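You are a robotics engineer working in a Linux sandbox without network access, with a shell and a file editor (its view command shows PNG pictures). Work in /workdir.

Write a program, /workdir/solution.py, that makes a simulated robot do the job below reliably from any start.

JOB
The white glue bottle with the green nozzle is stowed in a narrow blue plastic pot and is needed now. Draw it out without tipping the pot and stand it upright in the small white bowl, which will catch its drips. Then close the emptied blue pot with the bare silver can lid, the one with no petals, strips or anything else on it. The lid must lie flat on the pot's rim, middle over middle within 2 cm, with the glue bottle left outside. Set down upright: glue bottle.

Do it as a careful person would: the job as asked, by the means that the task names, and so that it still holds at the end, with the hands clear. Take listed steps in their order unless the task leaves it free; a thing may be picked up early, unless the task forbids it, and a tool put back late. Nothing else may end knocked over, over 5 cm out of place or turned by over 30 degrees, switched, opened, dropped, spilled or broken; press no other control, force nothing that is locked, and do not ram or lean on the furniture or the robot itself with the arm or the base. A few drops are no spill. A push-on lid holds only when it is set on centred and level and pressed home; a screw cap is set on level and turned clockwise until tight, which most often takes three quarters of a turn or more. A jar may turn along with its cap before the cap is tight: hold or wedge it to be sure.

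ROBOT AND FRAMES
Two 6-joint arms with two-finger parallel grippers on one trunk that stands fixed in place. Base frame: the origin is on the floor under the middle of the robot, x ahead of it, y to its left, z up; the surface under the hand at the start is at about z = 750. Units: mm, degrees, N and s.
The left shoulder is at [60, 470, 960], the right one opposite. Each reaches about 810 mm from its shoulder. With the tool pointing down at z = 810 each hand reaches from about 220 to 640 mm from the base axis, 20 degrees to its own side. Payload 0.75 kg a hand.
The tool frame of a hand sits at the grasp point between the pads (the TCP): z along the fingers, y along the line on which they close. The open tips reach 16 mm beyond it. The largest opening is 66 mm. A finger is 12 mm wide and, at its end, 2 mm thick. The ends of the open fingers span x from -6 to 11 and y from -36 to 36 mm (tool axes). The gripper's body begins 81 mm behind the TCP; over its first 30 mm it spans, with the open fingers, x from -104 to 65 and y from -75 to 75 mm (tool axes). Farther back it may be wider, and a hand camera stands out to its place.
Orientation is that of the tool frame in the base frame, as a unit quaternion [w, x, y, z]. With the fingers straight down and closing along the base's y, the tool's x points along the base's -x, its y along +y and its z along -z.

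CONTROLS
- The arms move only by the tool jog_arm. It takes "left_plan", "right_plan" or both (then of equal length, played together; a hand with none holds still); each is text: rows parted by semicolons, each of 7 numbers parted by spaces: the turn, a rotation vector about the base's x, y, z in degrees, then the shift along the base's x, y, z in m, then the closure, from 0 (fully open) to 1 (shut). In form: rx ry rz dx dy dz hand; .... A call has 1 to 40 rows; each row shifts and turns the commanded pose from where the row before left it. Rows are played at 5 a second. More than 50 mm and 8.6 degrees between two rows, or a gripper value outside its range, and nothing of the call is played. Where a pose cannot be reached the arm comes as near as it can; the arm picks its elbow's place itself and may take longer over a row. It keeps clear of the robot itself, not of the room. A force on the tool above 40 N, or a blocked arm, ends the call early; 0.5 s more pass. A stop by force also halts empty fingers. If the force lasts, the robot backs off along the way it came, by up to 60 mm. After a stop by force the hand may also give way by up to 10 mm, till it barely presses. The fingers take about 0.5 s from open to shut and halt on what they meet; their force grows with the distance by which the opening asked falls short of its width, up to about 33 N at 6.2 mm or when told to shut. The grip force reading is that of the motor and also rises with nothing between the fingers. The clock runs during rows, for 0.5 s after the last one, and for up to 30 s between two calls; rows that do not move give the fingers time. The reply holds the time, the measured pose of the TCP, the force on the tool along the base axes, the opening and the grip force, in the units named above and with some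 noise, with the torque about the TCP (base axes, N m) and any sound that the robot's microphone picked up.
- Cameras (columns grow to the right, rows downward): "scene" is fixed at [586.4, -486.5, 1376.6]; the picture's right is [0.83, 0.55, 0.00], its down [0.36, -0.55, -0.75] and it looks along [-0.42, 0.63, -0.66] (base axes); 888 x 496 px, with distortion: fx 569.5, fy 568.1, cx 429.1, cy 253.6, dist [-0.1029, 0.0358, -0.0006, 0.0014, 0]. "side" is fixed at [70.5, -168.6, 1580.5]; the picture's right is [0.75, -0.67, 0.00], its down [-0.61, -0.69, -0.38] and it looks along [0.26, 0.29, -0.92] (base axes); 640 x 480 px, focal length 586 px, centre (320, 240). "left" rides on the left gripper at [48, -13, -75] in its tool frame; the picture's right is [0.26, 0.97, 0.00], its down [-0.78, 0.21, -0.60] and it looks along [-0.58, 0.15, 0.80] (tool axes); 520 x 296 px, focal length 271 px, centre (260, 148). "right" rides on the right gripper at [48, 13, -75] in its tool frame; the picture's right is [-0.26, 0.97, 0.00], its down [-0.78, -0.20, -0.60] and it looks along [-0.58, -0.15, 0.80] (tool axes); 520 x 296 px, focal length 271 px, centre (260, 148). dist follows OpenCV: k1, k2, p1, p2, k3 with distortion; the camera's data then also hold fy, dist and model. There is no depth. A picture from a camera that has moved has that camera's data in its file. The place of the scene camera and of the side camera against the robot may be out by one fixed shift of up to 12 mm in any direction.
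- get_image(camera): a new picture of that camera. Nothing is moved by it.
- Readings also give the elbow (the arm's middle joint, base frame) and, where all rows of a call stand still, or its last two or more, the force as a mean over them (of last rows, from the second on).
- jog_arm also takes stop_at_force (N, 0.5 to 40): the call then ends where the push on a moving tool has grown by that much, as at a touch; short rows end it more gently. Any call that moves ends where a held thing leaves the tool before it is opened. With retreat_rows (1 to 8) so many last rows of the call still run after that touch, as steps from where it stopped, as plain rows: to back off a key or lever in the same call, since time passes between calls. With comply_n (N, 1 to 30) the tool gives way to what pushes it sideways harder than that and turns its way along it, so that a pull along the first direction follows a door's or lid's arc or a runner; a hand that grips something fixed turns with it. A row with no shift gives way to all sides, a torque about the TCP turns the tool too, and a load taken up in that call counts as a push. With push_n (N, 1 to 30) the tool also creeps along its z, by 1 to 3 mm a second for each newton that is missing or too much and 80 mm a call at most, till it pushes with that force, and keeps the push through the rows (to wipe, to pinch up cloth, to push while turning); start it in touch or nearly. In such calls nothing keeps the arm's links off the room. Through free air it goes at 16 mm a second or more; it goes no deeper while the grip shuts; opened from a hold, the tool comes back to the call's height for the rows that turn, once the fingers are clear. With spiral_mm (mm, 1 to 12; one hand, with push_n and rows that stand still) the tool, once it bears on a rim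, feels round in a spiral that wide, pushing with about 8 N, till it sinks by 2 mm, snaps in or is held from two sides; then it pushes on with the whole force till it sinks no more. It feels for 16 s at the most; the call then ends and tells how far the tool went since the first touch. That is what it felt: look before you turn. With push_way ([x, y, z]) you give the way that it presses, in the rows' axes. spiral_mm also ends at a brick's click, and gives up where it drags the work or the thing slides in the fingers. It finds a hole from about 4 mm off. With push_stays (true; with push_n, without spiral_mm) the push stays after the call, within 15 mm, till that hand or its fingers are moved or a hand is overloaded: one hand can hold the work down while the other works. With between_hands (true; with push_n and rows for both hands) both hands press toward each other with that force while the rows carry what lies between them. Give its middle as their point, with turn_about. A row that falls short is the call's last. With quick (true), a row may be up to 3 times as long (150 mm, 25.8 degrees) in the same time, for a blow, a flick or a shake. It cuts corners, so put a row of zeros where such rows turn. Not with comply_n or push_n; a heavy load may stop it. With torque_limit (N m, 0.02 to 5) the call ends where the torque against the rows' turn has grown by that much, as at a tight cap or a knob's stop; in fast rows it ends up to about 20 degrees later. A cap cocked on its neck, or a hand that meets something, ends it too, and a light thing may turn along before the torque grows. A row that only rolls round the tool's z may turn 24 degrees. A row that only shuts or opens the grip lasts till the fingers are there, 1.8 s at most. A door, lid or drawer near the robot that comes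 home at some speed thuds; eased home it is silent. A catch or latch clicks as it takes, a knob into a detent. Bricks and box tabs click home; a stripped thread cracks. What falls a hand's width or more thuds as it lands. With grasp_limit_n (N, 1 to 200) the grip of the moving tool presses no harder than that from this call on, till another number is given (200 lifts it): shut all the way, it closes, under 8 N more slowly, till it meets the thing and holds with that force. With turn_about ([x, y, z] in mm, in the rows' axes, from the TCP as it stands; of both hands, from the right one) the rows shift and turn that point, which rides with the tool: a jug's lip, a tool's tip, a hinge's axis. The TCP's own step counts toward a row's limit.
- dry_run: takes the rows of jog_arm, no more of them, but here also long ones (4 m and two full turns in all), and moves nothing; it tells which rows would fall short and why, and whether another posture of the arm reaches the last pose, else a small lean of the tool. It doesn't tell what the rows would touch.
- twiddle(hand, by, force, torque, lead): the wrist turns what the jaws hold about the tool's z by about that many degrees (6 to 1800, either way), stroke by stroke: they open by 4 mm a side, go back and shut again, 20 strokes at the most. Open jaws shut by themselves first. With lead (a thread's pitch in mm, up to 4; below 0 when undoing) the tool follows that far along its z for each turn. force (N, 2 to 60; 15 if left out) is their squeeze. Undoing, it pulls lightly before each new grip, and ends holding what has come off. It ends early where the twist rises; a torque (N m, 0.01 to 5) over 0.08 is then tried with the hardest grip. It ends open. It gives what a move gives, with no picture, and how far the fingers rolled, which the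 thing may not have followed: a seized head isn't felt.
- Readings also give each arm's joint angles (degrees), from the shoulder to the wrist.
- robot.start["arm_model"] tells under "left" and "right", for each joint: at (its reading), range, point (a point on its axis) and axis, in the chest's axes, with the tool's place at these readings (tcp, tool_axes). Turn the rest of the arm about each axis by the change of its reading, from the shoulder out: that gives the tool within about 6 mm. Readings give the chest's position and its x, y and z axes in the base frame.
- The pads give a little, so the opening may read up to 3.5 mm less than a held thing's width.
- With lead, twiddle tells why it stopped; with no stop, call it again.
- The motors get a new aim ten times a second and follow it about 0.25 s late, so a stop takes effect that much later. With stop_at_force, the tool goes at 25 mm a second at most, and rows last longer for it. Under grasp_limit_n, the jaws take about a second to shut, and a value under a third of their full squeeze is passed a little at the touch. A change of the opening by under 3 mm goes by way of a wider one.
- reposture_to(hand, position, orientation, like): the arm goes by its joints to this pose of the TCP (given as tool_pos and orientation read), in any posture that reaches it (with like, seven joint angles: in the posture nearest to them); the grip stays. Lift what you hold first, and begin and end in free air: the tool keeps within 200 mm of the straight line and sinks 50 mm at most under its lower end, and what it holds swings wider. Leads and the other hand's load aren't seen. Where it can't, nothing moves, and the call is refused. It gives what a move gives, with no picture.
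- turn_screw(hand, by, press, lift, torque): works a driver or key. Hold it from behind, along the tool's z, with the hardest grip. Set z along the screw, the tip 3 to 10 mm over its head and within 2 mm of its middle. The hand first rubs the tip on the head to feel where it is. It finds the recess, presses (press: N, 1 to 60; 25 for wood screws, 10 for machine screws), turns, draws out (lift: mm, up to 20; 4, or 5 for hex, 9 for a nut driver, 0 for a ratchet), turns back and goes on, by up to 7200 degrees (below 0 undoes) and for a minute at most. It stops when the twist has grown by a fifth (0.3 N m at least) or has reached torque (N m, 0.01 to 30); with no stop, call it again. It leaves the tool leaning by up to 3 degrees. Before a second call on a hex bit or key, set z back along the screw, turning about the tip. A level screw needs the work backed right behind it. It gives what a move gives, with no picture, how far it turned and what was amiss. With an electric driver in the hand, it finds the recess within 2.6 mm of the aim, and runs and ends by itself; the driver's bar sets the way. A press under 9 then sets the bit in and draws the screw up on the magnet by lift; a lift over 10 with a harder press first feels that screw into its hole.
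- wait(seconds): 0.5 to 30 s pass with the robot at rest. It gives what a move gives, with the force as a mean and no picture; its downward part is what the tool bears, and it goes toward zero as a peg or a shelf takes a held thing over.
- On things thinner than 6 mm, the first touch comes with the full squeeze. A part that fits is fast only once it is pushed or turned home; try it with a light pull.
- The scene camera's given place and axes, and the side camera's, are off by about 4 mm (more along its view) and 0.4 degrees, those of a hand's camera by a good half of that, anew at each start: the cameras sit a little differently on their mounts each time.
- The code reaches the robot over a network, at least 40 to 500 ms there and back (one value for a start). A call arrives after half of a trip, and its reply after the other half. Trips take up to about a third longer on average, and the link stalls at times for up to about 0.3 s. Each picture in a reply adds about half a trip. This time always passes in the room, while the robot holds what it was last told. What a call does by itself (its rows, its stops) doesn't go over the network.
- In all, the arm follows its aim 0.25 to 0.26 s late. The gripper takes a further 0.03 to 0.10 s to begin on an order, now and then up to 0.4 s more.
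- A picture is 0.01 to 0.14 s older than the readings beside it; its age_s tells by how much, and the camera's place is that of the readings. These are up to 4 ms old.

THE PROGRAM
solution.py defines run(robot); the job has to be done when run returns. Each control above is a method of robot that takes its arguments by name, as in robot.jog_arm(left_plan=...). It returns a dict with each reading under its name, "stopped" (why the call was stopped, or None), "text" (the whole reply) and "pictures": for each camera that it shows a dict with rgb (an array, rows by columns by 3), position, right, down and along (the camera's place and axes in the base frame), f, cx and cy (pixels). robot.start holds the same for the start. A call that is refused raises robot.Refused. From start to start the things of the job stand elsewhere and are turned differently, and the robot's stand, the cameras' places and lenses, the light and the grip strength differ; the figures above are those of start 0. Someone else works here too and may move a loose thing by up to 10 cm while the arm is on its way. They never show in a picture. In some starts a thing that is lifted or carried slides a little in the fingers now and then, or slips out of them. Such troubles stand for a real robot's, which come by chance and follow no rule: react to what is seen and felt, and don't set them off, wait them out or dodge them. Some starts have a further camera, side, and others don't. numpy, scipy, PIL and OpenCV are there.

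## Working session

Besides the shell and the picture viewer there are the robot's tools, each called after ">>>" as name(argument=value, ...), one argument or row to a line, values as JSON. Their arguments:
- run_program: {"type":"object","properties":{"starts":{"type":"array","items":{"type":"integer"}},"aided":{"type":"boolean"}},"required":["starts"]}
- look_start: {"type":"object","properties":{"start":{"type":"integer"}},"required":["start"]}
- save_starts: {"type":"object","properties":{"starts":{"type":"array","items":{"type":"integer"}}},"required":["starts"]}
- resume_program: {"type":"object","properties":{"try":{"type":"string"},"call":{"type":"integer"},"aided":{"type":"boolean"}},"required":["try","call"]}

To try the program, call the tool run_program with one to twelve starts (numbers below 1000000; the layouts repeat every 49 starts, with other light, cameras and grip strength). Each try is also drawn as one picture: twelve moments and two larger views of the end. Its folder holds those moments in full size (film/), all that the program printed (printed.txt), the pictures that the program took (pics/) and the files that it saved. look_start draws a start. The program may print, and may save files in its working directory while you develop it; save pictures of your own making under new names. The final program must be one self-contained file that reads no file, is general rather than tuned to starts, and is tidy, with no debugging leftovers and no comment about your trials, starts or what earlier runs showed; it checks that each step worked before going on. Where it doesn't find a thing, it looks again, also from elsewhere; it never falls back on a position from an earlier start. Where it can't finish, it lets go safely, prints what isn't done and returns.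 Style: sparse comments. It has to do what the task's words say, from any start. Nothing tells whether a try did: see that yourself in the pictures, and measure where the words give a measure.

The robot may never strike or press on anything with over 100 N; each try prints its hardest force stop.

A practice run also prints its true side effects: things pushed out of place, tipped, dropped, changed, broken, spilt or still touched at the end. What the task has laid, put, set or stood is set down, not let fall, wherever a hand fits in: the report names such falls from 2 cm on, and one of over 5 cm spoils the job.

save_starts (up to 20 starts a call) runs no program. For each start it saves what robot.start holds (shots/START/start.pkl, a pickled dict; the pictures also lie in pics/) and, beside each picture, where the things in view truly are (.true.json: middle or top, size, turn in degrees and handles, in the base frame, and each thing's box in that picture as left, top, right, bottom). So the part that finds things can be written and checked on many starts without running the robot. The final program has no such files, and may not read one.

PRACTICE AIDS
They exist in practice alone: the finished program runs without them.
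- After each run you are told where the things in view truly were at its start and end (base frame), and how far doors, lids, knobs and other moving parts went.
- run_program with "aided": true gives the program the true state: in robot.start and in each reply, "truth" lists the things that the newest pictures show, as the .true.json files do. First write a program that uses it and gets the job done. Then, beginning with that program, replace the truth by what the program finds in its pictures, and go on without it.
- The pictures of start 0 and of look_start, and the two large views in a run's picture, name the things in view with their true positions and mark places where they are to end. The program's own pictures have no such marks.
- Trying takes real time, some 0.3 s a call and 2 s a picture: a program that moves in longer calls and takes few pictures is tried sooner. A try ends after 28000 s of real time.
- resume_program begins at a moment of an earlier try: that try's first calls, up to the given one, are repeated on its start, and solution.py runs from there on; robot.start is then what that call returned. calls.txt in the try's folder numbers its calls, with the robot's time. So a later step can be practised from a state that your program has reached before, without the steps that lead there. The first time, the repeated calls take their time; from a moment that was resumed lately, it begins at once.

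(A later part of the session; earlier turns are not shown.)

>>> run_program(
  starts=[44,47,29,32,33],
  aided=true,
)

```text
start 44: the program ran to its end; ended at 897 s after 456 calls; force stops 0; side effects: none; picture: runs/040_start44/film.png
truly, at the start (base frame, mm): glue bottle middle [470.0, 40.0, 812.0], turned -90.0 degrees; bead bowl top [326.0, 46.0, 757.0], turned -126.0 degrees; bare can lid middle [380.0, -160.0, 836.0], turned -90.0 degrees; plastic pot middle [470.0, 40.0, 796.0], turned -90.0 degrees; bead jar middle [380.0, -160.0, 792.0], turned -90.0 degrees; glue nozzle middle [470.0, 40.0, 883.0], turned to 180.0 degrees (shut 0.0, open 180.0); glue bottle collar middle [470.0, 40.0, 865.0], turned -90.0 degrees; paper sheet middle [570.0, -270.0, 751.0]; bowl middle [326.0, 46.0, 769.0], turned -126.0 degrees; paper sheet middle [583.0, -99.0, 750.0]; can lid with two petals middle [659.0, -169.0, 791.0], turned -90.0 degrees; hot glue stick middle [531.0, 388.0, 884.0], slid to 0.0 (shut 0.0, open 44.0); ruler middle [685.0, -254.0, 791.0], turned -121.0 degrees; paper petal middle [694.0, -144.0, 801.0]; paper petal middle [703.0, -166.0, 802.0]; glue gun switch middle [571.0, 395.0, 907.0], slid to 0.0 (shut 0.0, open 12.0)
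truly, at the end (base frame, mm): glue bottle middle [334.0, 32.0, 815.0], turned -82.0 degrees; bead bowl top [334.0, 30.0, 757.0], turned -111.0 degrees; bare can lid middle [472.0, 34.0, 843.0], turned -65.0 degrees; plastic pot middle [471.0, 40.0, 796.0], turned -90.0 degrees; glue nozzle middle [334.0, 32.0, 886.0], turned to 180.0 degrees (shut 0.0, open 180.0); glue bottle collar middle [334.0, 32.0, 868.0], turned -82.0 degrees; bowl middle [334.0, 30.0, 769.0], turned -111.0 degrees; bead jar middle [380.0, -160.0, 792.0], turned -90.0 degrees; paper sheet middle [583.0, -99.0, 750.0]; paper rose middle [666.0, -4.0, 801.0], turned -90.0 degrees; paper rose middle [601.0, 120.0, 802.0], turned -90.0 degrees; pencil middle [697.0, -40.0, 793.0], turned 68.0 degrees; can lid with two petals middle [659.0, -169.0, 791.0], turned -90.0 degrees; paper petal middle [694.0, -144.0, 801.0]; tassel stand middle [672.0, 117.0, 838.0], turned -90.0 degrees; paper scrap middle [642.0, 125.0, 790.0]
truly, parts that move: glue nozzle turns from 0 (shut) to 180 (open) degrees: 180 at the start, 180 to 180 on the way, 180 at the end; hot glue stick slides from 0 (shut) to 44 (open) mm: 0 at the start, 0 to 0 on the way, 0 at the end; glue gun switch slides from 0 (shut) to 12 (open) mm: 0 at the start, 0 to 0 on the way, 0 at the end; glue gun trigger slides from 0 (shut) to 10 (open) mm: -0 at the start, -0 to -0 on the way, -0 at the end

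start 47: the program ran to its end; ended at 835 s after 362 calls; force stops 0; side effects: none; picture: runs/040_start47/film.png
truly, at the start (base frame, mm): glue bottle middle [470.0, 40.0, 812.0], turned -90.0 degrees; bead bowl top [325.0, 179.0, 757.0], turned 27.0 degrees; bare can lid middle [380.0, -160.0, 836.0], turned -90.0 degrees; plastic pot middle [470.0, 40.0, 796.0], turned -90.0 degrees; glue nozzle middle [470.0, 40.0, 883.0], turned to 180.0 degrees (shut 0.0, open 180.0); glue bottle collar middle [470.0, 40.0, 865.0], turned -90.0 degrees; bowl middle [325.0, 179.0, 769.0], turned 27.0 degrees; hot glue stick middle [531.0, 388.0, 884.0], slid to 0.0 (shut 0.0, open 44.0); glue gun switch middle [570.0, 395.0, 907.0], slid to 0.0 (shut 0.0, open 12.0); paper rose middle [601.0, 120.0, 802.0], turned -90.0 degrees; bead jar middle [380.0, -160.0, 792.0], turned -90.0 degrees; paper scrap middle [624.0, 150.0, 790.0]; glue gun middle [621.0, 404.0, 838.0], turned 10.0 degrees; paper scrap middle [642.0, 125.0, 790.0]; tassel stand middle [672.0, 117.0, 838.0], turned -90.0 degrees; glue gun trigger middle [616.0, 403.0, 849.0], slid to -0.0 (shut 0.0, open 10.0)
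truly, at the end (base frame, mm): glue bottle middle [327.0, 176.0, 815.0], turned -175.0 degrees; bead bowl top [325.0, 179.0, 757.0], turned 27.0 degrees; bare can lid middle [471.0, 32.0, 843.0], turned -64.0 degrees; plastic pot middle [473.0, 41.0, 796.0], turned -90.0 degrees; glue nozzle middle [327.0, 176.0, 886.0], turned to 180.0 degrees (shut 0.0, open 180.0); glue bottle collar middle [327.0, 176.0, 868.0], turned -175.0 degrees; bowl middle [325.0, 179.0, 769.0], turned 27.0 degrees; bead jar middle [380.0, -160.0, 792.0], turned -90.0 degrees; paper sheet middle [583.0, -99.0, 750.0]; paper rose middle [666.0, -4.0, 801.0], turned -90.0 degrees; paper rose middle [601.0, 120.0, 802.0], turned -90.0 degrees; can lid with two petals middle [660.0, -169.0, 791.0], turned -90.0 degrees; pencil middle [697.0, -40.0, 793.0], turned 68.0 degrees; paper petal middle [694.0, -144.0, 801.0]; tassel stand middle [672.0, 117.0, 838.0], turned -90.0 degrees; hot glue stick middle [531.0, 388.0, 884.0], slid to 0.0 (shut 0.0, open 44.0)
truly, parts that move: glue nozzle turns from 0 (shut) to 180 (open) degrees: 180 at the start, 180 to 180 on the way, 180 at the end; hot glue stick slides from 0 (shut) to 44 (open) mm: 0 at the start, 0 to 0 on the way, 0 at the end; glue gun switch slides from 0 (shut) to 12 (open) mm: 0 at the start, 0 to 0 on the way, 0 at the end; glue gun trigger slides from 0 (shut) to 10 (open) mm: -0 at the start, -0 to -0 on the way, -0 at the end

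start 29: the program ran to its end; ended at 798 s after 369 calls; force stops 0; side effects: glue bottle tipped; picture: runs/040_start29/film.png
truly, at the start (base frame, mm): glue bottle middle [520.0, 90.0, 812.0], turned -90.0 degrees; bead bowl top [388.0, 24.0, 757.0], turned 49.0 degrees; bare can lid middle [430.0, -110.0, 836.0], turned -90.0 degrees; plastic pot middle [520.0, 90.0, 796.0], turned -90.0 degrees; bead jar middle [430.0, -110.0, 792.0], turned -90.0 degrees; glue nozzle middle [520.0, 90.0, 883.0], turned to 180.0 degrees (shut 0.0, open 180.0); glue bottle collar middle [520.0, 90.0, 865.0], turned -90.0 degrees; bowl middle [388.0, 24.0, 769.0], turned 49.0 degrees; paper sheet middle [620.0, -220.0, 751.0]; paper rose middle [651.0, 170.0, 802.0], turned -90.0 degrees; paper sheet middle [633.0, -49.0, 750.0]; hot glue stick middle [581.0, 438.0, 884.0], slid to 0.0 (shut 0.0, open 44.0); paper scrap middle [674.0, 200.0, 790.0]; can lid with two petals middle [709.0, -119.0, 791.0], turned -90.0 degrees; paper scrap middle [692.0, 175.0, 790.0]; tassel stand middle [722.0, 167.0, 838.0], turned -90.0 degrees
truly, at the end (base frame, mm): glue bottle middle [257.0, 164.0, 764.0], turned -43.0 degrees; bead bowl top [388.0, 24.0, 757.0], turned 49.0 degrees; bare can lid middle [430.0, -110.0, 836.0], turned -90.0 degrees; plastic pot middle [520.0, 92.0, 796.0], turned -89.0 degrees; hot glue stick middle [581.0, 438.0, 884.0], slid to 0.0 (shut 0.0, open 44.0); water bowl middle [340.0, 610.0, 778.0], turned -90.0 degrees; glue gun middle [671.0, 454.0, 838.0], turned 10.0 degrees; bead jar middle [430.0, -110.0, 792.0], turned -90.0 degrees; glue bottle collar middle [221.0, 125.0, 764.0], turned -43.0 degrees; glue nozzle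 middle [209.0, 111.0, 764.0], turned to 180.0 degrees (shut 0.0, open 180.0); battery pack middle [650.0, 450.0, 761.0], turned 10.0 degrees; paper sheet middle [620.0, -220.0, 751.0]
truly, parts that move: glue nozzle turns from 0 (shut) to 180 (open) degrees: 180 at the start, 180 to 180 on the way, 180 at the end; hot glue stick slides from 0 (shut) to 44 (open) mm: 0 at the start, 0 to 0 on the way, 0 at the end
Not done: standing the glue bottle in the bowl and closing the pot with the lid (the left hand can't get where it should).

start 32: the program ran to its end; ended at 426 s after 218 calls; force stops 0; side effects: none; picture: runs/040_start32/film.png
truly, at the start (base frame, mm): glue bottle middle [470.0, 40.0, 812.0], turned -90.0 degrees; bead bowl top [315.0, 40.0, 757.0], turned -162.0 degrees; bare can lid middle [380.0, -160.0, 836.0], turned -90.0 degrees; plastic pot middle [470.0, 40.0, 796.0], turned -90.0 degrees; glue nozzle middle [470.0, 40.0, 883.0], turned to 180.0 degrees (shut 0.0, open 180.0); glue bottle collar middle [470.0, 40.0, 865.0], turned -90.0 degrees; bowl middle [315.0, 40.0, 769.0], turned -162.0 degrees; bead jar middle [380.0, -160.0, 792.0], turned -90.0 degrees; hot glue stick middle [531.0, 388.0, 884.0], slid to 0.0 (shut 0.0, open 44.0); paper rose middle [601.0, 120.0, 802.0], turned -90.0 degrees; glue gun switch middle [570.0, 395.0, 907.0], slid to 0.0 (shut 0.0, open 12.0); paper scrap middle [624.0, 150.0, 790.0]; paper scrap middle [642.0, 125.0, 790.0]; tassel stand middle [672.0, 117.0, 838.0], turned -90.0 degrees; glue gun middle [621.0, 404.0, 838.0], turned 10.0 degrees; wiping cloth middle [649.0, 203.0, 751.0]
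truly, at the end (base frame, mm): glue bottle middle [316.0, 36.0, 815.0], turned 89.0 degrees; bead bowl top [315.0, 39.0, 757.0], turned -162.0 degrees; bare can lid middle [475.0, 34.0, 843.0], turned -65.0 degrees; plastic pot middle [472.0, 42.0, 796.0], turned -90.0 degrees; glue nozzle middle [316.0, 36.0, 886.0], turned to 180.0 degrees (shut 0.0, open 180.0); glue bottle collar middle [316.0, 36.0, 868.0], turned 89.0 degrees; bowl middle [315.0, 39.0, 769.0], turned -162.0 degrees; paper rose middle [666.0, -4.0, 801.0], turned -90.0 degrees; paper sheet middle [583.0, -99.0, 750.0]; paper rose middle [601.0, 120.0, 802.0], turned -90.0 degrees; can lid with two petals middle [660.0, -169.0, 791.0], turned -90.0 degrees; pencil middle [697.0, -40.0, 793.0], turned 68.0 degrees; paper petal middle [694.0, -144.0, 801.0]; tassel stand middle [672.0, 117.0, 838.0], turned -90.0 degrees; paper petal middle [703.0, -166.0, 802.0]; paper scrap middle [642.0, 125.0, 790.0]
truly, parts that move: glue nozzle turns from 0 (shut) to 180 (open) degrees: 180 at the start, 180 to 180 on the way, 180 at the end; hot glue stick slides from 0 (shut) to 44 (open) mm: 0 at the start, 0 to 0 on the way, 0 at the end; glue gun switch slides from 0 (shut) to 12 (open) mm: 0 at the start, 0 to 0 on the way, 0 at the end; glue gun trigger slides from 0 (shut) to 10 (open) mm: -0 at the start, -0 to -0 on the way, -0 at the end

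start 33: the program ran to its end; ended at 429 s after 220 calls; force stops 0; side effects: none; picture: runs/040_start33/film.png
truly, at the start (base frame, mm): glue bottle middle [520.0, 90.0, 812.0], turned -90.0 degrees; bead bowl top [287.0, 80.0, 757.0], turned 75.0 degrees; bare can lid middle [430.0, -110.0, 836.0], turned -90.0 degrees; plastic pot middle [520.0, 90.0, 796.0], turned -90.0 degrees; bead jar middle [430.0, -110.0, 792.0], turned -90.0 degrees; glue nozzle middle [520.0, 90.0, 883.0], turned to 180.0 degrees (shut 0.0, open 180.0); glue bottle collar middle [520.0, 90.0, 865.0], turned -90.0 degrees; bowl middle [287.0, 80.0, 769.0], turned 75.0 degrees; paper sheet middle [620.0, -220.0, 751.0]; paper rose middle [651.0, 170.0, 802.0], turned -90.0 degrees; paper sheet middle [633.0, -49.0, 750.0]; hot glue stick middle [581.0, 438.0, 884.0], slid to 0.0 (shut 0.0, open 44.0); paper scrap middle [674.0, 200.0, 790.0]; glue gun switch middle [621.0, 445.0, 907.0], slid to 0.0 (shut 0.0, open 12.0); can lid with two petals middle [709.0, -119.0, 791.0], turned -90.0 degrees; paper scrap middle [692.0, 175.0, 790.0]
truly, at the end (base frame, mm): glue bottle middle [287.0, 76.0, 815.0], turned -51.0 degrees; bead bowl top [287.0, 79.0, 757.0], turned 75.0 degrees; bare can lid middle [519.0, 83.0, 843.0], turned -86.0 degrees; plastic pot middle [522.0, 88.0, 796.0], turned -90.0 degrees; glue nozzle middle [287.0, 76.0, 886.0], turned to 180.0 degrees (shut 0.0, open 180.0); glue bottle collar middle [287.0, 76.0, 868.0], turned -51.0 degrees; bowl middle [287.0, 79.0, 769.0], turned 75.0 degrees; bead jar middle [430.0, -110.0, 792.0], turned -91.0 degrees; paper sheet middle [633.0, -49.0, 750.0]; paper rose middle [716.0, 46.0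, 801.0], turned -90.0 degrees; paper rose middle [651.0, 170.0, 802.0], turned -90.0 degrees; can lid with two petals middle [709.0, -119.0, 791.0], turned -90.0 degrees; pencil middle [747.0, 10.0, 793.0], turned 68.0 degrees; tassel stand middle [722.0, 167.0, 838.0], turned -90.0 degrees; paper petal middle [744.0, -94.0, 801.0]; paper scrap middle [692.0, 175.0, 790.0]
truly, parts that move: glue nozzle turns from 0 (shut) to 180 (open) degrees: 180 at the start, 180 to 180 on the way, 180 at the end; hot glue stick slides from 0 (shut) to 44 (open) mm: 0 at the start, 0 to 0 on the way, 0 at the end; glue gun switch slides from 0 (shut) to 12 (open) mm: 0 at the start, 0 to 0 on the way, 0 at the end; glue gun trigger slides from 0 (shut) to 10 (open) mm: -0 at the start, -0 to -0 on the way, -0 at the end
```

```bash
cd /workdir; ls; wc -l src/*.py; cat final.sh; cat build.sh; ls runs | tail -20
```

```text
__pycache__
build.sh
dev.py
ed.py
final.sh
final_v1.py
final_v2.py
fits.py
job_v3.bak
kin.py
lib.py
lie.pkl
mk_lie.py
mont.py
pics
pnp.py
potfits.pkl
rep.py
runs
see_v2.bak
shots
show.py
solution.py
src
start0
summ.py
t_ang.py
t_band.py
t_bot.py
t_bowl.py
t_fall.py
t_fing.py
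t_hold.py
t_hold2.py
t_hold3.py
t_lean.py
t_lie.py
t_lie2.py
t_lie3.py
t_low.py
t_mask.py
t_pot.py
t_pot2.py
t_pot3.py
t_pot4.py
t_prof.py
t_raise.py
t_raise2.py
t_raise3.py
t_reach.py
t_rel.py
t_rel2.py
t_slide.py
t_stock.py
t_surv2.py
t_survey.py
t_track.py
t_vis.py
t_vis2.py
v
  217 src/arm.py
  582 src/job.py
   59 src/job0.py
   63 src/job1.py
  347 src/job2.py
   73 src/rec.py
  272 src/see.py
   21 src/t1.py
   10 src/x1.py
 1644 total
cd /workdir; cat src/arm.py src/see.py src/job.py | grep -v '#D' > solution.py; python -m py_compile solution.py
cd /workdir; cat src/arm.py src/see.py src/job.py src/rec.py > solution.py; python -m py_compile solution.py
031_start1006
031_start1011
032_start1006
033_start1006
034_start1006
035_start1006
036_start1006
037_start28
037_start29
037_start32
037_start33
037_start44
037_start47
038_start44
039_start29
040_start29
040_start32
040_start33
040_start44
040_start47
```

```bash
cd /workdir; grep -E "TROUBLE|raising|forced" runs/040_start*/notes.txt | cut -c1-220 | head -80
```

```text
runs/040_start29/notes.txt:#26 TROUBLE the left hand was stopped on its way
runs/040_start29/notes.txt:#68 TROUBLE forced lay [282.6 214.8   0. ] az 254 right 0
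runs/040_start29/notes.txt:#88 raising [ 60.9   4.9 100.9   9.9  71.4 -75.2] [294.7 200.1 871. ] [-67.3 -71.9  17.4] -0.9848077530122079
runs/040_start29/notes.txt:#115 TROUBLE the left hand can't get where it should
runs/040_start29/notes.txt:#130 raising [ 59.7   5.1 100.6  10.   71.4 -74.7] [300.  204.2 871. ] [-65.1 -73.9  17.4] -0.9848077530122078
runs/040_start29/notes.txt:#143 TROUBLE the left hand can't get where it should
runs/040_start29/notes.txt:#158 raising [ 59.9   4.6 101.3   9.8  71.  -73.2] [296.6 207.5 871. ] [-63.4 -75.3  17.4] -0.9848077530122079
runs/040_start29/notes.txt:#172 TROUBLE the left hand can't get where it should
runs/040_start29/notes.txt:#188 raising [ 60.7   4.4 101.5   9.8  70.6 -71. ] [289.6 206.6 871. ] [-61.6 -76.9  17.4] -0.9848077530122079
runs/040_start29/notes.txt:#201 TROUBLE the left hand can't get where it should
runs/040_start29/notes.txt:#216 raising [ 61.    4.1 102.    9.7  70.3 -70. ] [286.5 208.3 871. ] [-60.6 -77.7  17.4] -0.9848077530122079
runs/040_start29/notes.txt:#229 TROUBLE the left hand can't get where it should
runs/040_start29/notes.txt:#244 raising [ 61.    4.4 101.5   9.6  70.3 -68.8] [286.2 207.5 871. ] [-58.9 -78.9  17.4] -0.9848077530122078
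runs/040_start29/notes.txt:#257 TROUBLE the left hand can't get where it should
runs/040_start29/notes.txt:#272 raising [ 61.2   4.2 101.6   9.6  70.2 -68.4] [284.1 207.4 871. ] [-58.8 -79.   17.4] -0.9848077530122079
runs/040_start29/notes.txt:#286 TROUBLE the left hand can't get where it should
runs/040_start29/notes.txt:#300 raising [ 60.8   3.2 103.    9.6  69.8 -68.4] [283.2 214.3 871. ] [-58.1 -79.5  17.4] -0.9848077530122079
runs/040_start29/notes.txt:#313 TROUBLE the left hand can't get where it should
runs/040_start29/notes.txt:#328 raising [ 60.8   3.2 103.    9.6  69.8 -67.9] [282.6 214.5 871. ] [-57.5 -80.   17.4] -0.9848077530122079
runs/040_start29/notes.txt:#341 TROUBLE the left hand can't get where it should
runs/040_start29/notes.txt:#356 raising [ 60.7   2.9 103.4   9.5  69.6 -67.2] [281.7 217.3 871. ] [-56.3 -80.8  17.4] -0.9848077530122079
runs/040_start29/notes.txt:#369 TROUBLE the left hand can't get where it should
runs/040_start32/notes.txt:#45 TROUBLE forced lay [416.  185.8   0. ] az 133 right 0
runs/040_start32/notes.txt:#65 raising [ 18.6  -0.9 110.1  19.   60.6 116.2] [430.1 184.2 871. ] [ 70.3  62.3 -34.2] -0.9396926207859085
runs/040_start33/notes.txt:#48 TROUBLE forced lay [417.8 168.8   0. ] az 146 right 0
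runs/040_start33/notes.txt:#68 raising [ 41.7  -4.7 114.   -1.   50.9   2.8] [436.3 144.8 871. ] [-51.6 -78.5 -34.2] 0.9396926207859085
runs/040_start44/notes.txt:#42 TROUBLE forced lay [316.3 214.7   0. ] az 68 right 0
runs/040_start44/notes.txt:#62 raising [ 18.8  -8.1 118.2  21.2  66.4  95.9] [327.3 189.9 871. ] [ 56.3  75.3 -34.2] -0.9396926207859085
runs/040_start44/notes.txt:#84 TROUBLE the left hand was stopped on its way
runs/040_start44/notes.txt:#98 raising [ 13.1   1.9 111.9  36.3  74.4  70.6] [316.3 173.  871. ] [ 27.7  77.1 -57.4] -0.8191520442889918
runs/040_start44/notes.txt:#149 TROUBLE the bottle didn't come to rest
runs/040_start44/notes.txt:#186 TROUBLE the bottle didn't come to rest
runs/040_start44/notes.txt:#187 TROUBLE the left hand was stopped on its way
runs/040_start44/notes.txt:#202 raising [ 25.    1.9 106.2  15.4  57.5 -47.9] [454.4 155.7 871. ] [ 91.1 -23.  -34.2] 0.9396926207859088
runs/040_start44/notes.txt:#265 raising [  37.7   29.3   64.     2.    91.3 -156.4] [376.4 195.5 871. ] [ 96.7 -24.1  -8.7] 0.9961946980917455
runs/040_start44/notes.txt:#271 TROUBLE the glue bottle was lost from sight
runs/040_start44/notes.txt:#285 raising [37.4 30.9 61.4  2.  92.3 23.3] [333.7 195.5 871. ] [64.1 76.3 -8.7] -0.9961946980917454
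runs/040_start44/notes.txt:#307 TROUBLE the left hand was stopped on its way
runs/040_start44/notes.txt:#321 raising [38.9 19.1 80.7 -5.4 71.8 32.2] [365.8 230.  871. ] [54.9 81.8 17.4] -0.9848077530122078
runs/040_start47/notes.txt:#44 TROUBLE forced lay [351.1   2.2   0. ] az -138 right 1
runs/040_start47/notes.txt:#58 raising [61.  20.  78.8 -0.6 76.4  6.9] [263.9  30.7 871. ] [-74.3  66.3  -8.7] 0.9961946980917455
runs/040_start47/notes.txt:#102 raising [ 71.5  49.   29.1   9.4  98.2 -67.3] [297. 101. 871.] [-31.1  93.5  17.4] -0.9848077530122078
runs/040_start47/notes.txt:#136 TROUBLE the right hand can't get where it should
runs/040_start47/notes.txt:#149 raising [ 71.3  44.4  37.8   9.7  95.2 -74.1] [299.9  98.1 871. ] [12.8 97.6 17.4] -0.9848077530122078
runs/040_start47/notes.txt:#185 TROUBLE the right hand can't get where it should
runs/040_start47/notes.txt:#198 raising [ 71.2  42.6  41.1   9.8  94.7 -80.5] [272.6  42.3 871. ] [ 2.5 98.4 17.4] -0.9848077530122079
```

```bash
cd /workdir; cat src/arm.py src/see.py
```

```text
from collections import namedtuple
from itertools import chain, product

import cv2
import numpy as np
from scipy import ndimage
from scipy.linalg import block_diag
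from scipy.spatial.transform import Rotation

UP = np.array([0.0, 0.0, 1.0])
JOINTS = [0, 1, 3, 4, 5, 6]
FRICTION = np.array([[-0.18] * 6, [0.18] * 6])
SAG = np.array([[0, 4.9, 2.0, 0, 0, 0], [0, 0.6, 0, 0, 0, 0]])


class Trouble(Exception):
    pass


class Lost(Trouble):
    pass


def turn(vector):
    return Rotation.from_rotvec(vector, degrees=True).as_matrix()


def turn_of(matrix):
    return Rotation.from_matrix(matrix).as_rotvec(degrees=True)


def unit(vector):
    return vector / np.linalg.norm(vector, axis=-1, keepdims=True)


def heading(azimuth):
    return np.array([np.cos(np.radians(azimuth)), np.sin(np.radians(azimuth)), 0.0])


def bearing(vector):
    return np.degrees(np.arctan2(vector[1], vector[0]))


def lean_of(axis):
    return np.degrees(np.arccos(np.clip(axis[2], -1, 1)))


def leaning(azimuth, lean):
    return turn(azimuth * UP) @ turn([0, lean, 0])


def tool_axes(azimuth, pitch, roll):
    """Fingers along an azimuth, pitched down; at roll 180 the camera is on top."""
    return leaning(azimuth, 90 + pitch) @ turn(roll * UP)


class Arm:
    """One arm, steered by its readings, with the joints' friction band fed forward."""

    def __init__(self, robot, hand):
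        self.robot, self.hand = robot, hand
        self.side = 1 if hand == "left" else -1
        model = robot.start["arm_model"][hand]
        chest = np.array(robot.start["chest position"])
        self.zero = np.array(model["at"])[JOINTS]
        self.limits = np.array(model["range"])[JOINTS]
        self.points = np.array(model["point"])[JOINTS] + chest
        self.axes = unit(np.array(model["axis"])[JOINTS])
        self.home = np.array(model["tcp"]) + chest, turn(turn_of(np.array(model["tool_axes"]).T))
        self.learnt = np.zeros((2, 6))
        self.skew, self.skew_doubt, self.skew_posture = np.zeros(3), 3.0, self.zero
        self.closure = 0.0
        self.read(robot.start)
        self.aim, self.aim_known = (self.pos, self.rot), False

    def read(self, reply):
        self.pos = np.array(reply[self.hand + "_tool_pos"], float)
        self.rot = Rotation.from_quat(np.roll(reply[self.hand + "_orientation"], -1)).as_matrix()
        self.width = reply[self.hand + "_width"]
        self.angles = np.array(reply[self.hand + "_joint angles"], float)[JOINTS]

    @property
    def true_axes(self):
        return self.rot @ turn(self.skew)

    def point(self, tip):
        return self.pos + self.true_axes @ tip

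    def skew_drift(self, posture):
        """By how many degrees the hand's true turn may have changed against its readings since a posture."""
        return min(0.2 + 0.04 * np.abs(self.angles - posture).max(), 3.0)

    def forward(self, angles):
        rot, shift, points, axes = np.eye(3), np.zeros(3), [], []
        for point, axis, joint in zip(self.points, self.axes, turn(self.axes * (angles - self.zero)[:, None])):
            points.append(rot @ point + shift)
            axes.append(rot @ axis)
            shift = shift + rot @ (point - joint @ point)
            rot = rot @ joint
        return rot @ self.home[0] + shift, rot @ self.home[1], np.array(points), np.array(axes)

    def solve(self, pos, rot, angles):
        """Joint angles for a pose, and whether they reach it clear of the limits."""
        for _ in range(30):
            here, now, points, axes = self.forward(angles)
            miss = np.r_[pos - here, 200 * np.radians(turn_of(rot @ now.T))]
            if np.linalg.norm(miss) < 0.05:
                break
            jacobian = np.r_[np.cross(axes, here - points).T, 200 * axes.T]
            step = np.degrees(jacobian.T @ np.linalg.solve(jacobian @ jacobian.T + 25 * np.eye(6), miss))
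            angles = angles + step * min(1, 25 / np.abs(step).max())
        room = np.minimum(angles - self.limits[:, 0], self.limits[:, 1] - angles)
        return angles, bool(np.linalg.norm(miss) < 1 and room.min() > 3)

    def play(self, aims):
        """Lead the hand through these poses; False if it was stopped on the way."""
        rows = []
        for pos, rot in aims:
            swing, shift = turn_of(rot @ self.aim[1].T), pos - self.aim[0]
            parts = int(max(np.linalg.norm(swing) / 8, np.linalg.norm(shift) / 45)) + 1
            rows += [" ".join("%.6f" % value for value in [*swing / parts, *shift / parts / 1000, self.closure])] * parts
            self.aim = pos, rot
        for first in range(0, len(rows), 40):
            reply = self.robot.jog_arm(**{self.hand + "_plan": ";".join(rows[first:first + 40])})
            self.read(reply)
            if reply["stopped"]:
                self.aim, self.aim_known = (self.pos, self.rot), False
                return False
        return True

    def band(self, angles):
        """How far each joint's aim must lead it, going down and going up; it grows with the load's lever."""
        tcp, _, points, axes = self.forward(angles)
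        lever = np.cross(axes, (tcp + points[4]) / 2 - points)[:, 2] / 1000
        return FRICTION + SAG * lever + self.learnt

    def line(self, pos, rot, speed):
        """Poses on the straight way from here to a pose, so many mm apart."""
        swing = turn_of(rot @ self.rot.T)
        count = int(min(36, max(np.linalg.norm(pos - self.pos) / speed, np.linalg.norm(swing) / 5) + 2))
        return [(self.pos + part * (pos - self.pos), turn(part * swing) @ self.rot) for part in np.linspace(0, 1, count + 1)]

    def travel(self, pos, rot, speed=25, learn=True):
        path = []
        for pose in self.line(pos, rot, speed):
            path.append(self.solve(*pose, path[-1] if path else self.angles)[0])
        lead = self.solve(*self.aim, path[0])[0] - path[0]
        held, way, aims = path[0], np.zeros(6), []
        for row in range(1, len(path)):
            ahead = path[min(row + 1, len(path) - 1)]
            moved = np.abs(ahead - held) > 0.06
            way, held = np.where(moved, np.sign(ahead - held), way), np.where(moved, ahead, held)
            band = self.band(path[row])
            before, lead = lead, np.where(way == 0, band.mean(0), np.where(way > 0, band[1], band[0]))
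            if row == 1:
                aims = [path[0] + before + part * (lead - before) for part in (0.5, 0.85)]
            aims.append(path[row] + lead)
        arrived = self.play([self.forward(angles)[:2] for angles in aims + aims[-1:] * 2])
        if learn and arrived:
            short = path[-1] - self.solve(self.pos, self.rot, self.angles)[0]
            self.learnt = np.clip(self.learnt + 0.3 * np.clip(short, -0.6, 0.6) * [way < 0, way > 0], -1, 1)
        return arrived

    def go(self, point, axes, speed=25, within=3.0, tip=np.zeros(3)):
        """Bring a point of the tool to a place, with the tool truly along these axes."""
        pos, rot = point - axes @ tip, axes @ turn(-self.skew)
        for _ in range(3):
            if not self.travel(pos, rot, speed):
                raise Trouble("the %s hand was stopped on its way" % self.hand)
            if np.linalg.norm(self.pos - pos) < within:
                return
        if np.linalg.norm(self.pos - pos) > within + 12:
            raise Trouble("the %s hand can't get where it should" % self.hand)

    def lower(self, depth):
        """Sink in small steps till the hand lags behind, which means it bears on something; then stop pressing."""
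        start, rot = self.pos, self.rot
        for step in np.arange(2.5, depth + 2.5, 2.5):
            if not self.travel(start - step * UP, rot, learn=False) or self.pos[2] - (start[2] - step) > 4:
                self.travel(self.pos, self.rot, learn=False)
                return True
        return False

    def rise(self, height):
        for level in np.arange(height, self.pos[2] + 15, -20):
            if self.reaches(np.r_[self.pos[:2], level], self.rot):
                return self.go(np.r_[self.pos[:2], level], self.true_axes, 15, 15)

    def reaches(self, pos, rot):
        return self.solve(pos, rot, self.angles)[1]

    def follows(self, poses, angles):
        """Whether the arm can go on from a posture through these poses without a jump."""
        for pos, rot in poses:
            before, (angles, reached) = angles, self.solve(pos, rot, angles)
            if not reached or np.abs(angles - before).max() > 50:
                return False
        return True

    def swing_to(self, pos, rot, postures):
        """Go by the joints to a pose, in the first of these postures that the arm can get to."""
        for posture in postures:
            angles, reached = self.solve(pos, rot, np.array(posture, float))
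            if not reached:
                continue
            try:
                self.read(self.robot.reposture_to(hand=self.hand, position=pos.tolist(), like=np.insert(angles, 2, 0).tolist(),
                                                  orientation=np.roll(Rotation.from_matrix(rot).as_quat(), 1).tolist()))
            except self.robot.Refused:
                continue
            self.aim, self.aim_known = (pos, rot), True
            return True
        return False

    def grip(self, *closures):
        for self.closure in closures:
            self.play([self.aim] * 2)


TABLE, FOOT = 750.0, 111.0
RAYS = np.array([heading(angle)[:2] for angle in np.arange(0, 360, 9)])

# An outline is the hull of circles (radius, height above the thing's place), seen as a step in one colour layer;
# of a thing that is seen sideways, the flanks and ends of the cone between two circles are taken instead.
# A thing is looked at closely where the pooled evidence reaches its hint, and believed where it scores its proof.
# A tint is what a layer should read on circles of the thing's surface; without it the score falls to its floor.
Outline = namedtuple("Outline", "circles layer step margin sideways", defaults=[False])
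Tint = namedtuple("Tint", "circles layer none full floor")
Thing = namedtuple("Thing", "name height hint proof outlines tints")
BOTTLE = Thing("glue bottle", 865.0, 0.12, 0.32,
               [Outline([(8.6, 9), (2.5, 34)], "green", 0.25, 2.2), Outline([(14, 8), (14, -8)], "cream", 0.15, 2.0)],
               [Tint([(3, 15)], "green", 0.1, 0.3, 0)])
BOWL = Thing("white bowl", 787.0, 0.25, 0.6, [Outline([(49.5, 0), (36, -28)], "pale", 0.3, 4.0)],
             [Tint([(45, 0)], "pale", 0.25, 0.45, 0), Tint([(39, -5)], "groove", 0.12, 0.05, 0.5)])
LID = Thing("bare can lid", 836.0, 0.3, 0.55, [Outline([(47.5, 0)], "pale", 0.12, 3.5)],
            [Tint([(12, 0), (27, 0), (40, 0)], "plain", 0.6, 0.8, 0), Tint([(38.5, 0)], "groove", 0.03, 0.1, 0.55)])
POT = Thing("blue pot", 842.0, 0.08, 0.35, [Outline([(31.5, 0), (30, -91)], "glassy", 0.25, 3.0)],
            [Tint([(30, -7), (28, -84)], "blue", 0.03, 0.13, 0)])
HELD = BOTTLE._replace(outlines=[Outline([(8.3, 9), (7.6, 15), (2.3, 37)], "green", 0.25, 2.2), BOTTLE.outlines[1],
                                 Outline([(2, 37)], "light green", 0.12, 1.0)])
SIDE_ON = Thing(BOTTLE.name, BOTTLE.height, 0.27, 0.45,
                [Outline([(9.5, 9), (2.5, 36)], "green", 0.25, 2.2, True), Outline([(14, -8.5), (13.5, 8)], "cream", 0.15, 2.0, True)],
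                [Tint([(2, 24), (5, 20)], "green", 0.02, 0.14, 0)])
FALLEN = SIDE_ON._replace(proof=0.55, tints=[*SIDE_ON.tints, Tint([(4, -20), (4, -30), (4, -104)], "pale", 0.2, 0.4, 0.3)])


class View:
    """One picture, split into colour layers, with its camera."""

    def __init__(self, picture):
        self.origin = np.array(picture["position"], float)
        self.axes = turn(turn_of(np.array([picture[axis] for axis in ("right", "down", "along")])))
        self.focal = np.array([picture["f"], picture.get("fy") or picture["f"]])
        self.middle = np.array([picture["cx"], picture["cy"]]) - 0.5
        self.dist = list(picture.get("dist", [0.0] * 5))
        rgb = cv2.GaussianBlur(picture["rgb"].astype(np.float32), (0, 0), 0.7) / 255
        lit = rgb[(rgb.min(2) > 0.12) & (rgb.max(2) < 0.9)]
        cast = np.median(lit / lit[:, 1:2], axis=0) if len(lit) else np.ones(3, np.float32)
        rgb = np.minimum(rgb / cast, 1 / cast.max())
        low, high = rgb.min(2), rgb.max(2)
        red, green, blue = np.log(rgb + 0.03).transpose(2, 0, 1)
        self.layers = {
            "green": green - np.maximum(red, blue),
            "light green": np.log(rgb.mean(2) + 0.03) - np.clip(8 * (rgb[..., 0] - 0.9 * rgb[..., 1]), 0, 1),
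            "cream": (red + green) / 2 - 0.7 * blue - 0.8 * np.maximum(green - red - 0.1, 0),
            "blue": np.clip(blue - red, 0, 0.9) * (green - blue < 0.1 * (blue - red)),
            "plain": (low + 0.05) / (high + 0.05),
            "pale": cv2.morphologyEx(np.maximum(low - 0.7 * (high - low), 0.1), cv2.MORPH_CLOSE, np.ones((5, 5))),
            "groove": cv2.dilate(cv2.morphologyEx(low, cv2.MORPH_BLACKHAT, np.ones((7, 7))) / (low + 0.05), np.ones((3, 3))),
        }
        self.layers["glassy"] = self.layers["blue"] + np.clip(self.layers["pale"] - 0.3, 0, 0.3)
        self.share = 1.0

    def hide(self, polygons, share):
        """Leave out parts of the picture; things are then scored by the share of them that can show."""
        hidden = np.zeros(self.layers["pale"].shape, np.uint8)
        for polygon in polygons:
            cv2.fillPoly(hidden, [np.round(polygon).astype(np.int32)], 1)
        self.layers = {name: np.where(hidden, np.nan, layer) for name, layer in self.layers.items()}
        self.share = share

    def local(self, places, axes):
        return (places - self.origin) @ self.axes.T, axes @ self.axes.T

    def pixels(self, flat):
        k1, k2, p1, p2, k3 = self.dist
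        x, y = flat[..., :1], flat[..., 1:]
        square = np.minimum(x * x + y * y, 1.5)
        bent = flat * (1 + square * (k1 + square * (k2 + square * k3)) + 2 * (p1 * y + p2 * x)) + square * [p2, p1]
        return bent * self.focal + self.middle

    def green_spots(self):
        """Rays to the middles of the picture's green patches."""
        _, _, sizes, middles = cv2.connectedComponentsWithStats((self.layers["green"] > 0.2).astype(np.uint8))
        for pixel in middles[1:][sizes[1:, cv2.CC_STAT_AREA] >= 15]:
            flat = (pixel - self.middle) / self.focal
            for _ in range(4):
                flat = flat + (pixel - self.pixels(flat)) / self.focal
            yield np.r_[flat, 1] @ self.axes

    def sample(self, layer, pixels):
        """A layer's values at these pixels; nan outside the picture."""
        return ndimage.map_coordinates(self.layers[layer], np.nan_to_num(pixels.T[::-1], nan=-9), order=1, cval=np.nan).T

    def hull(self, centres, axes, circles, normals=None):
        """Pixels and outward normals round the hull of some circles, for poses in the camera's frame."""
        square = lambda vector: vector[..., :, None] * vector[..., None, :]
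        best = None
        for radius, height in circles:
            dual = radius ** 2 * (np.eye(3) - square(axes)) - square(centres + height * axes)
            dual = dual / dual[..., 2:, 2:]
            shape = square(dual[..., :2, 2]) - dual[..., :2, :2]
            if normals is None:
                size = np.trace(shape, axis1=-2, axis2=-1) + np.sqrt(np.abs(np.linalg.det(shape)))
                normals = unit(size[..., None, None] * RAYS - RAYS @ shape)
            reach = normals @ shape
            points = dual[..., None, :2, 2] + reach / np.sqrt(np.abs((reach * normals).sum(-1, keepdims=True)) + 1e-12)
            best = points if best is None else np.where(((points - best) * normals).sum(-1, keepdims=True) > 0, points, best)
        return self.pixels(best), normals

    def flanks(self, centres, axes, circles):
        """Pixels and outward normals along both sides of a cone and across the near side of its ends."""
        across = unit(np.cross(axes, centres))
        frame = np.stack([across, np.cross(axes, across), axes], -2)
        marks = np.array([(side * radius, 0, height, side, 0, 0) for radius, height in np.linspace(*circles, 9)[1:-1] for side in (-1, 1)]
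                         + [(part * radius, 0.9 * radius, height, 0, 0, end)
                            for (radius, height), end in zip(circles, (-1, 1)) for part in (-0.4, 0, 0.4)])
        spots = centres[..., None, :] + marks[:, :3] @ frame
        points, beyond = (self.pixels(at[..., :2] / at[..., 2:]) for at in (spots, spots + marks[:, 3:] @ frame))
        return points, unit(beyond - points + 1e-9)

    def trace(self, outline, centres, axes, normals=None):
        return self.flanks(centres, axes, outline.circles) if outline.sideways else self.hull(centres, axes, outline.circles, normals)

    def score(self, thing, centres, axes):
        """How well the picture shows the thing at each of these poses, from 0 to 1."""
        mean = lambda values: np.nansum(values, 1) / np.maximum(np.isfinite(values).sum(1), self.share * values.shape[1])
        axes = np.broadcast_to(axes, centres.shape)
        across = unit(np.cross(axes, [0.6, 0.8, 0.05]))
        ring = RAYS[::4] @ np.stack([across, np.cross(axes, across)], 1)
        scores = (centres[:, 2] > 60).astype(float)
        for tint in thing.tints:
            spots = np.hstack([(centres + height * axes)[:, None] + radius * ring for radius, height in tint.circles])
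            values = self.sample(tint.layer, self.pixels(spots[..., :2] / np.maximum(spots[..., 2:], 1)))
            shown = np.clip((values - tint.none) / (tint.full - tint.none), 0, 1)
            scores *= tint.floor + (1 - tint.floor) * np.nansum(shown, 1) / np.maximum(np.isfinite(shown).sum(1), 2)
        keep = scores > 0.25
        edges = 0.0
        for outline in thing.outlines:
            points, normals = self.trace(outline, centres[keep], axes[keep])
            margin = normals * np.maximum(outline.margin * self.focal[0] / centres[keep, 2], 1.5)[:, None, None]
            step = self.sample(outline.layer, points - margin) - self.sample(outline.layer, points + margin)
            edges = edges + mean(np.tanh(step / outline.step)) / len(thing.outlines)
        scores[keep] *= np.maximum(edges, 0)
        return np.where(keep, scores, 0)

    def edges(self, outline, centre, axis, reach):
        """The strongest step near each point of an outline: pixels, normals and weights."""
        points, normals = self.trace(outline, centre, axis)
        reach = max(reach * outline.margin * self.focal[0] / centre[2], 2.5)
        offsets = np.arange(-reach - 2, reach + 2.1, 0.25)
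        profile = self.sample(outline.layer, points[:, None] + offsets[:, None] * normals[:, None])
        steps = np.nan_to_num(profile[:, :-16] - profile[:, 16:]).clip(0) / outline.step
        offsets = offsets[8:-8]
        peak = (steps * np.exp(-0.5 * (offsets / reach) ** 2)).argmax(1)
        strength = steps[np.arange(len(steps)), peak]
        crest = (steps - 0.7 * strength[:, None]).clip(0) * (np.abs(offsets - offsets[peak, None]) < 2.5) + 1e-9
        return points + normals * (crest @ offsets / crest.sum(1))[:, None], normals, np.tanh(strength) ** 2


STEP = 4.0
AREA = np.stack(np.meshgrid(np.arange(150, 660, STEP), np.arange(-380, 420, STEP), indexing="ij"), -1)


def pooled(thing, views):
    """Evidence for the thing over the table. The last view is a hand's, whose aim is the most in doubt."""
    places = np.dstack([AREA, np.full(AREA.shape[:2], thing.height)]).reshape(-1, 3)
    total = np.zeros(AREA.shape[:2])
    for view, doubt in zip(views, [10] * (len(views) - 1) + [25]):
        scores = view.score(thing, *view.local(places, UP)).reshape(total.shape) ** 2
        fall = -0.1 * (np.arange(-3 * doubt, 3 * doubt + 1, STEP) / doubt) ** 2
        for axis in (fall[:, None], fall[None]):
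            scores = ndimage.grey_dilation(scores, structure=axis, mode="constant")
        total += scores
    return total


def bottle_poses(views):
    """Collar and axis of a bottle lying flat, and of one resting otherwise, for each patch that may be its nozzle; best first."""
    ways = product(range(0, 360, 12), range(0, 110, 15), (0, 25))
    axes, raised = map(np.array, zip(*[(leaning(azimuth, lean)[:, 2], raised) for azimuth, lean, raised in ways]))
    flat = (raised == 0) & (np.abs(axes[:, 2]) < 0.1)
    nozzle = TABLE + raised + np.maximum(FOOT * axes[:, 2], 0) + 16 * np.hypot(*axes.T[:2]) + 19 * axes[:, 2]
    found = []
    for view in views:
        for ray in view.green_spots():
            collars = view.origin + np.outer((nozzle - view.origin[2]) / ray[2], ray) - 19 * axes
            inside = ((AREA[0, 0] < collars[:, :2]) & (collars[:, :2] < AREA[-1, -1])).all(1)
            scores = view.score(FALLEN, *view.local(collars, axes)) * inside + 0.12 * flat
            for best in {(scores * flat).argmax(), scores.argmax()}:
                if scores[best] > FALLEN.hint:
                    found.append((scores[best], collars[best], axes[best]))
                    note("pose", "%.2f" % scores[best], collars[best], axes[best] * 100)  #D
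    return [pose[1:] for pose in sorted(found, key=lambda pose: -pose[0])]


class Track:
    """A thing's place and lean as one hand sees it, together with that hand's true turn against its readings."""

    def __init__(self, arm, thing, place, spread, lean=0.3, axis=UP, learns=True):
        self.arm, self.thing, self.learns = arm, thing, learns
        self.frame = leaning(bearing(axis), lean_of(axis))
        self.state = np.r_[place, 0.0, 0.0, arm.skew]
        self.doubt = min(np.hypot(arm.skew_doubt, arm.skew_drift(arm.skew_posture)), 3.0) if learns else 0.05
        self.cover = np.diag(np.r_[np.broadcast_to(spread, 3), np.broadcast_to(lean, 2), np.full(3, self.doubt)] ** 2)
        self.seen_from, self.posture = arm.pos, arm.angles
        self.view, self.score = None, 0.0

    @property
    def place(self):
        return self.state[:3]

    @property
    def axis(self):
        return self.frame @ turn([*self.state[3:5], 0])[:, 2]

    def local(self, view, states):
        undo = turn(-states[..., 5:] @ self.arm.rot.T)
        axes = turn(states[..., 3:6] * [1, 1, 0])[..., 2] @ self.frame.T
        carry = lambda vectors: np.einsum("...ij,...j->...i", undo, vectors)
        return view.local(self.arm.pos + carry(states[..., :3] - self.arm.pos), carry(axes))

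    def beside(self, view, offsets):
        """Points at these offsets from the thing, each with the thing's axis, in a camera's frame."""
        return self.local(view, self.state + np.pad(offsets, [(0, 0), (0, 5)]))

    def refine(self, view, state, cover):
        """Fit the outlines to the edges near them. Blur and shading may widen or shift each by part of a pixel."""
        outlines = self.thing.outlines
        prior = block_diag(np.linalg.inv(cover), np.eye(3 * len(outlines)) / 0.7 ** 2)
        mean = np.r_[self.state, np.zeros(3 * len(outlines))]
        guess = np.r_[state, mean[8:]]
        for reach in (2.0, 1.5, 1.0, 0.7):
            found = [view.edges(outline, *self.local(view, guess[:8]), reach) for outline in outlines]
            bias = block_diag(*[np.c_[np.ones(len(normals)), normals] for _, normals, _ in found])
            for _ in range(3):
                poses = self.local(view, guess[:8] + 0.05 * np.eye(9, 8, -1))
                miss = np.hstack([((view.trace(outline, *poses, normals)[0] - points) * normals).sum(-1)
                                  for outline, (points, normals, _) in zip(outlines, found)])
                slope = np.c_[(miss[1:] - miss[0]).T / 0.05, bias]
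                miss = miss[0] + bias @ guess[8:]
                weighed = slope.T * np.hstack([edge[2] for edge in found]) / (1 + (miss / reach / 1.5) ** 2) ** 2
                sure = weighed @ slope + prior
                guess = guess - np.linalg.solve(sure, weighed @ miss + prior @ (guess - mean))
        return guess[:8], np.linalg.inv(sure)[:8, :8]

    def search(self, view, cover):
        """The best fit among poses drawn round the present estimate: score, state and covariance."""
        root = np.linalg.cholesky(cover)
        draws = np.random.default_rng(0).normal(size=(8000, 8)) * np.linspace(0.3, 1.8, 8000)[:, None]
        states = self.state + draws @ root.T
        rate = lambda states: view.score(self.thing, *self.local(view, states))
        odd = lambda states: 0.004 * (np.linalg.solve(root, (states - self.state).T) ** 2).sum(0)
        fits = [self.refine(view, states[best], cover) for best in np.argsort(odd(states) - rate(states))[:6]]
        states = np.array([fit[0] for fit in fits])
        scores = rate(states)
        best = np.argmax(scores - odd(states))
        return scores[best], *fits[best]

    def update(self, view, known=True):
        """Take in a picture; False if the thing doesn't show about where it should be. A known one needs less proof."""
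        way = np.linalg.norm(self.arm.pos - self.seen_from)
        drift = lambda shift, skew: self.cover + np.diag(np.r_[np.full(3, shift), 0, 0, np.full(3, skew)] ** 2)
        score, state, cover = self.search(view, drift(0.6 + 0.015 * way, self.arm.skew_drift(self.posture)))
        if score < 0.85:
            wider = self.search(view, drift(10.0, min(self.doubt, 2.0)))
            if wider[0] > score + 0.1:
                score, state, cover = wider
        self.score = score
        note("  see", self.arm.hand, self.thing.name, "%.2f" % score, state, "way %.0f" % way)  #D
        self.arm.robot.log[-1][2].setdefault("fits", []).append((self.thing.name, state, score))  #D
        if score < self.thing.proof * (0.7 if known else 1):
            return False
        self.state, self.cover, self.view = state, cover, view
        self.seen_from, self.posture = self.arm.pos, self.arm.angles
        if self.learns:
            self.arm.skew, self.arm.skew_posture = state[5:], self.posture
            self.arm.skew_doubt = 0.5 + np.sqrt(np.diag(cover)[5:].mean())
        return True
```

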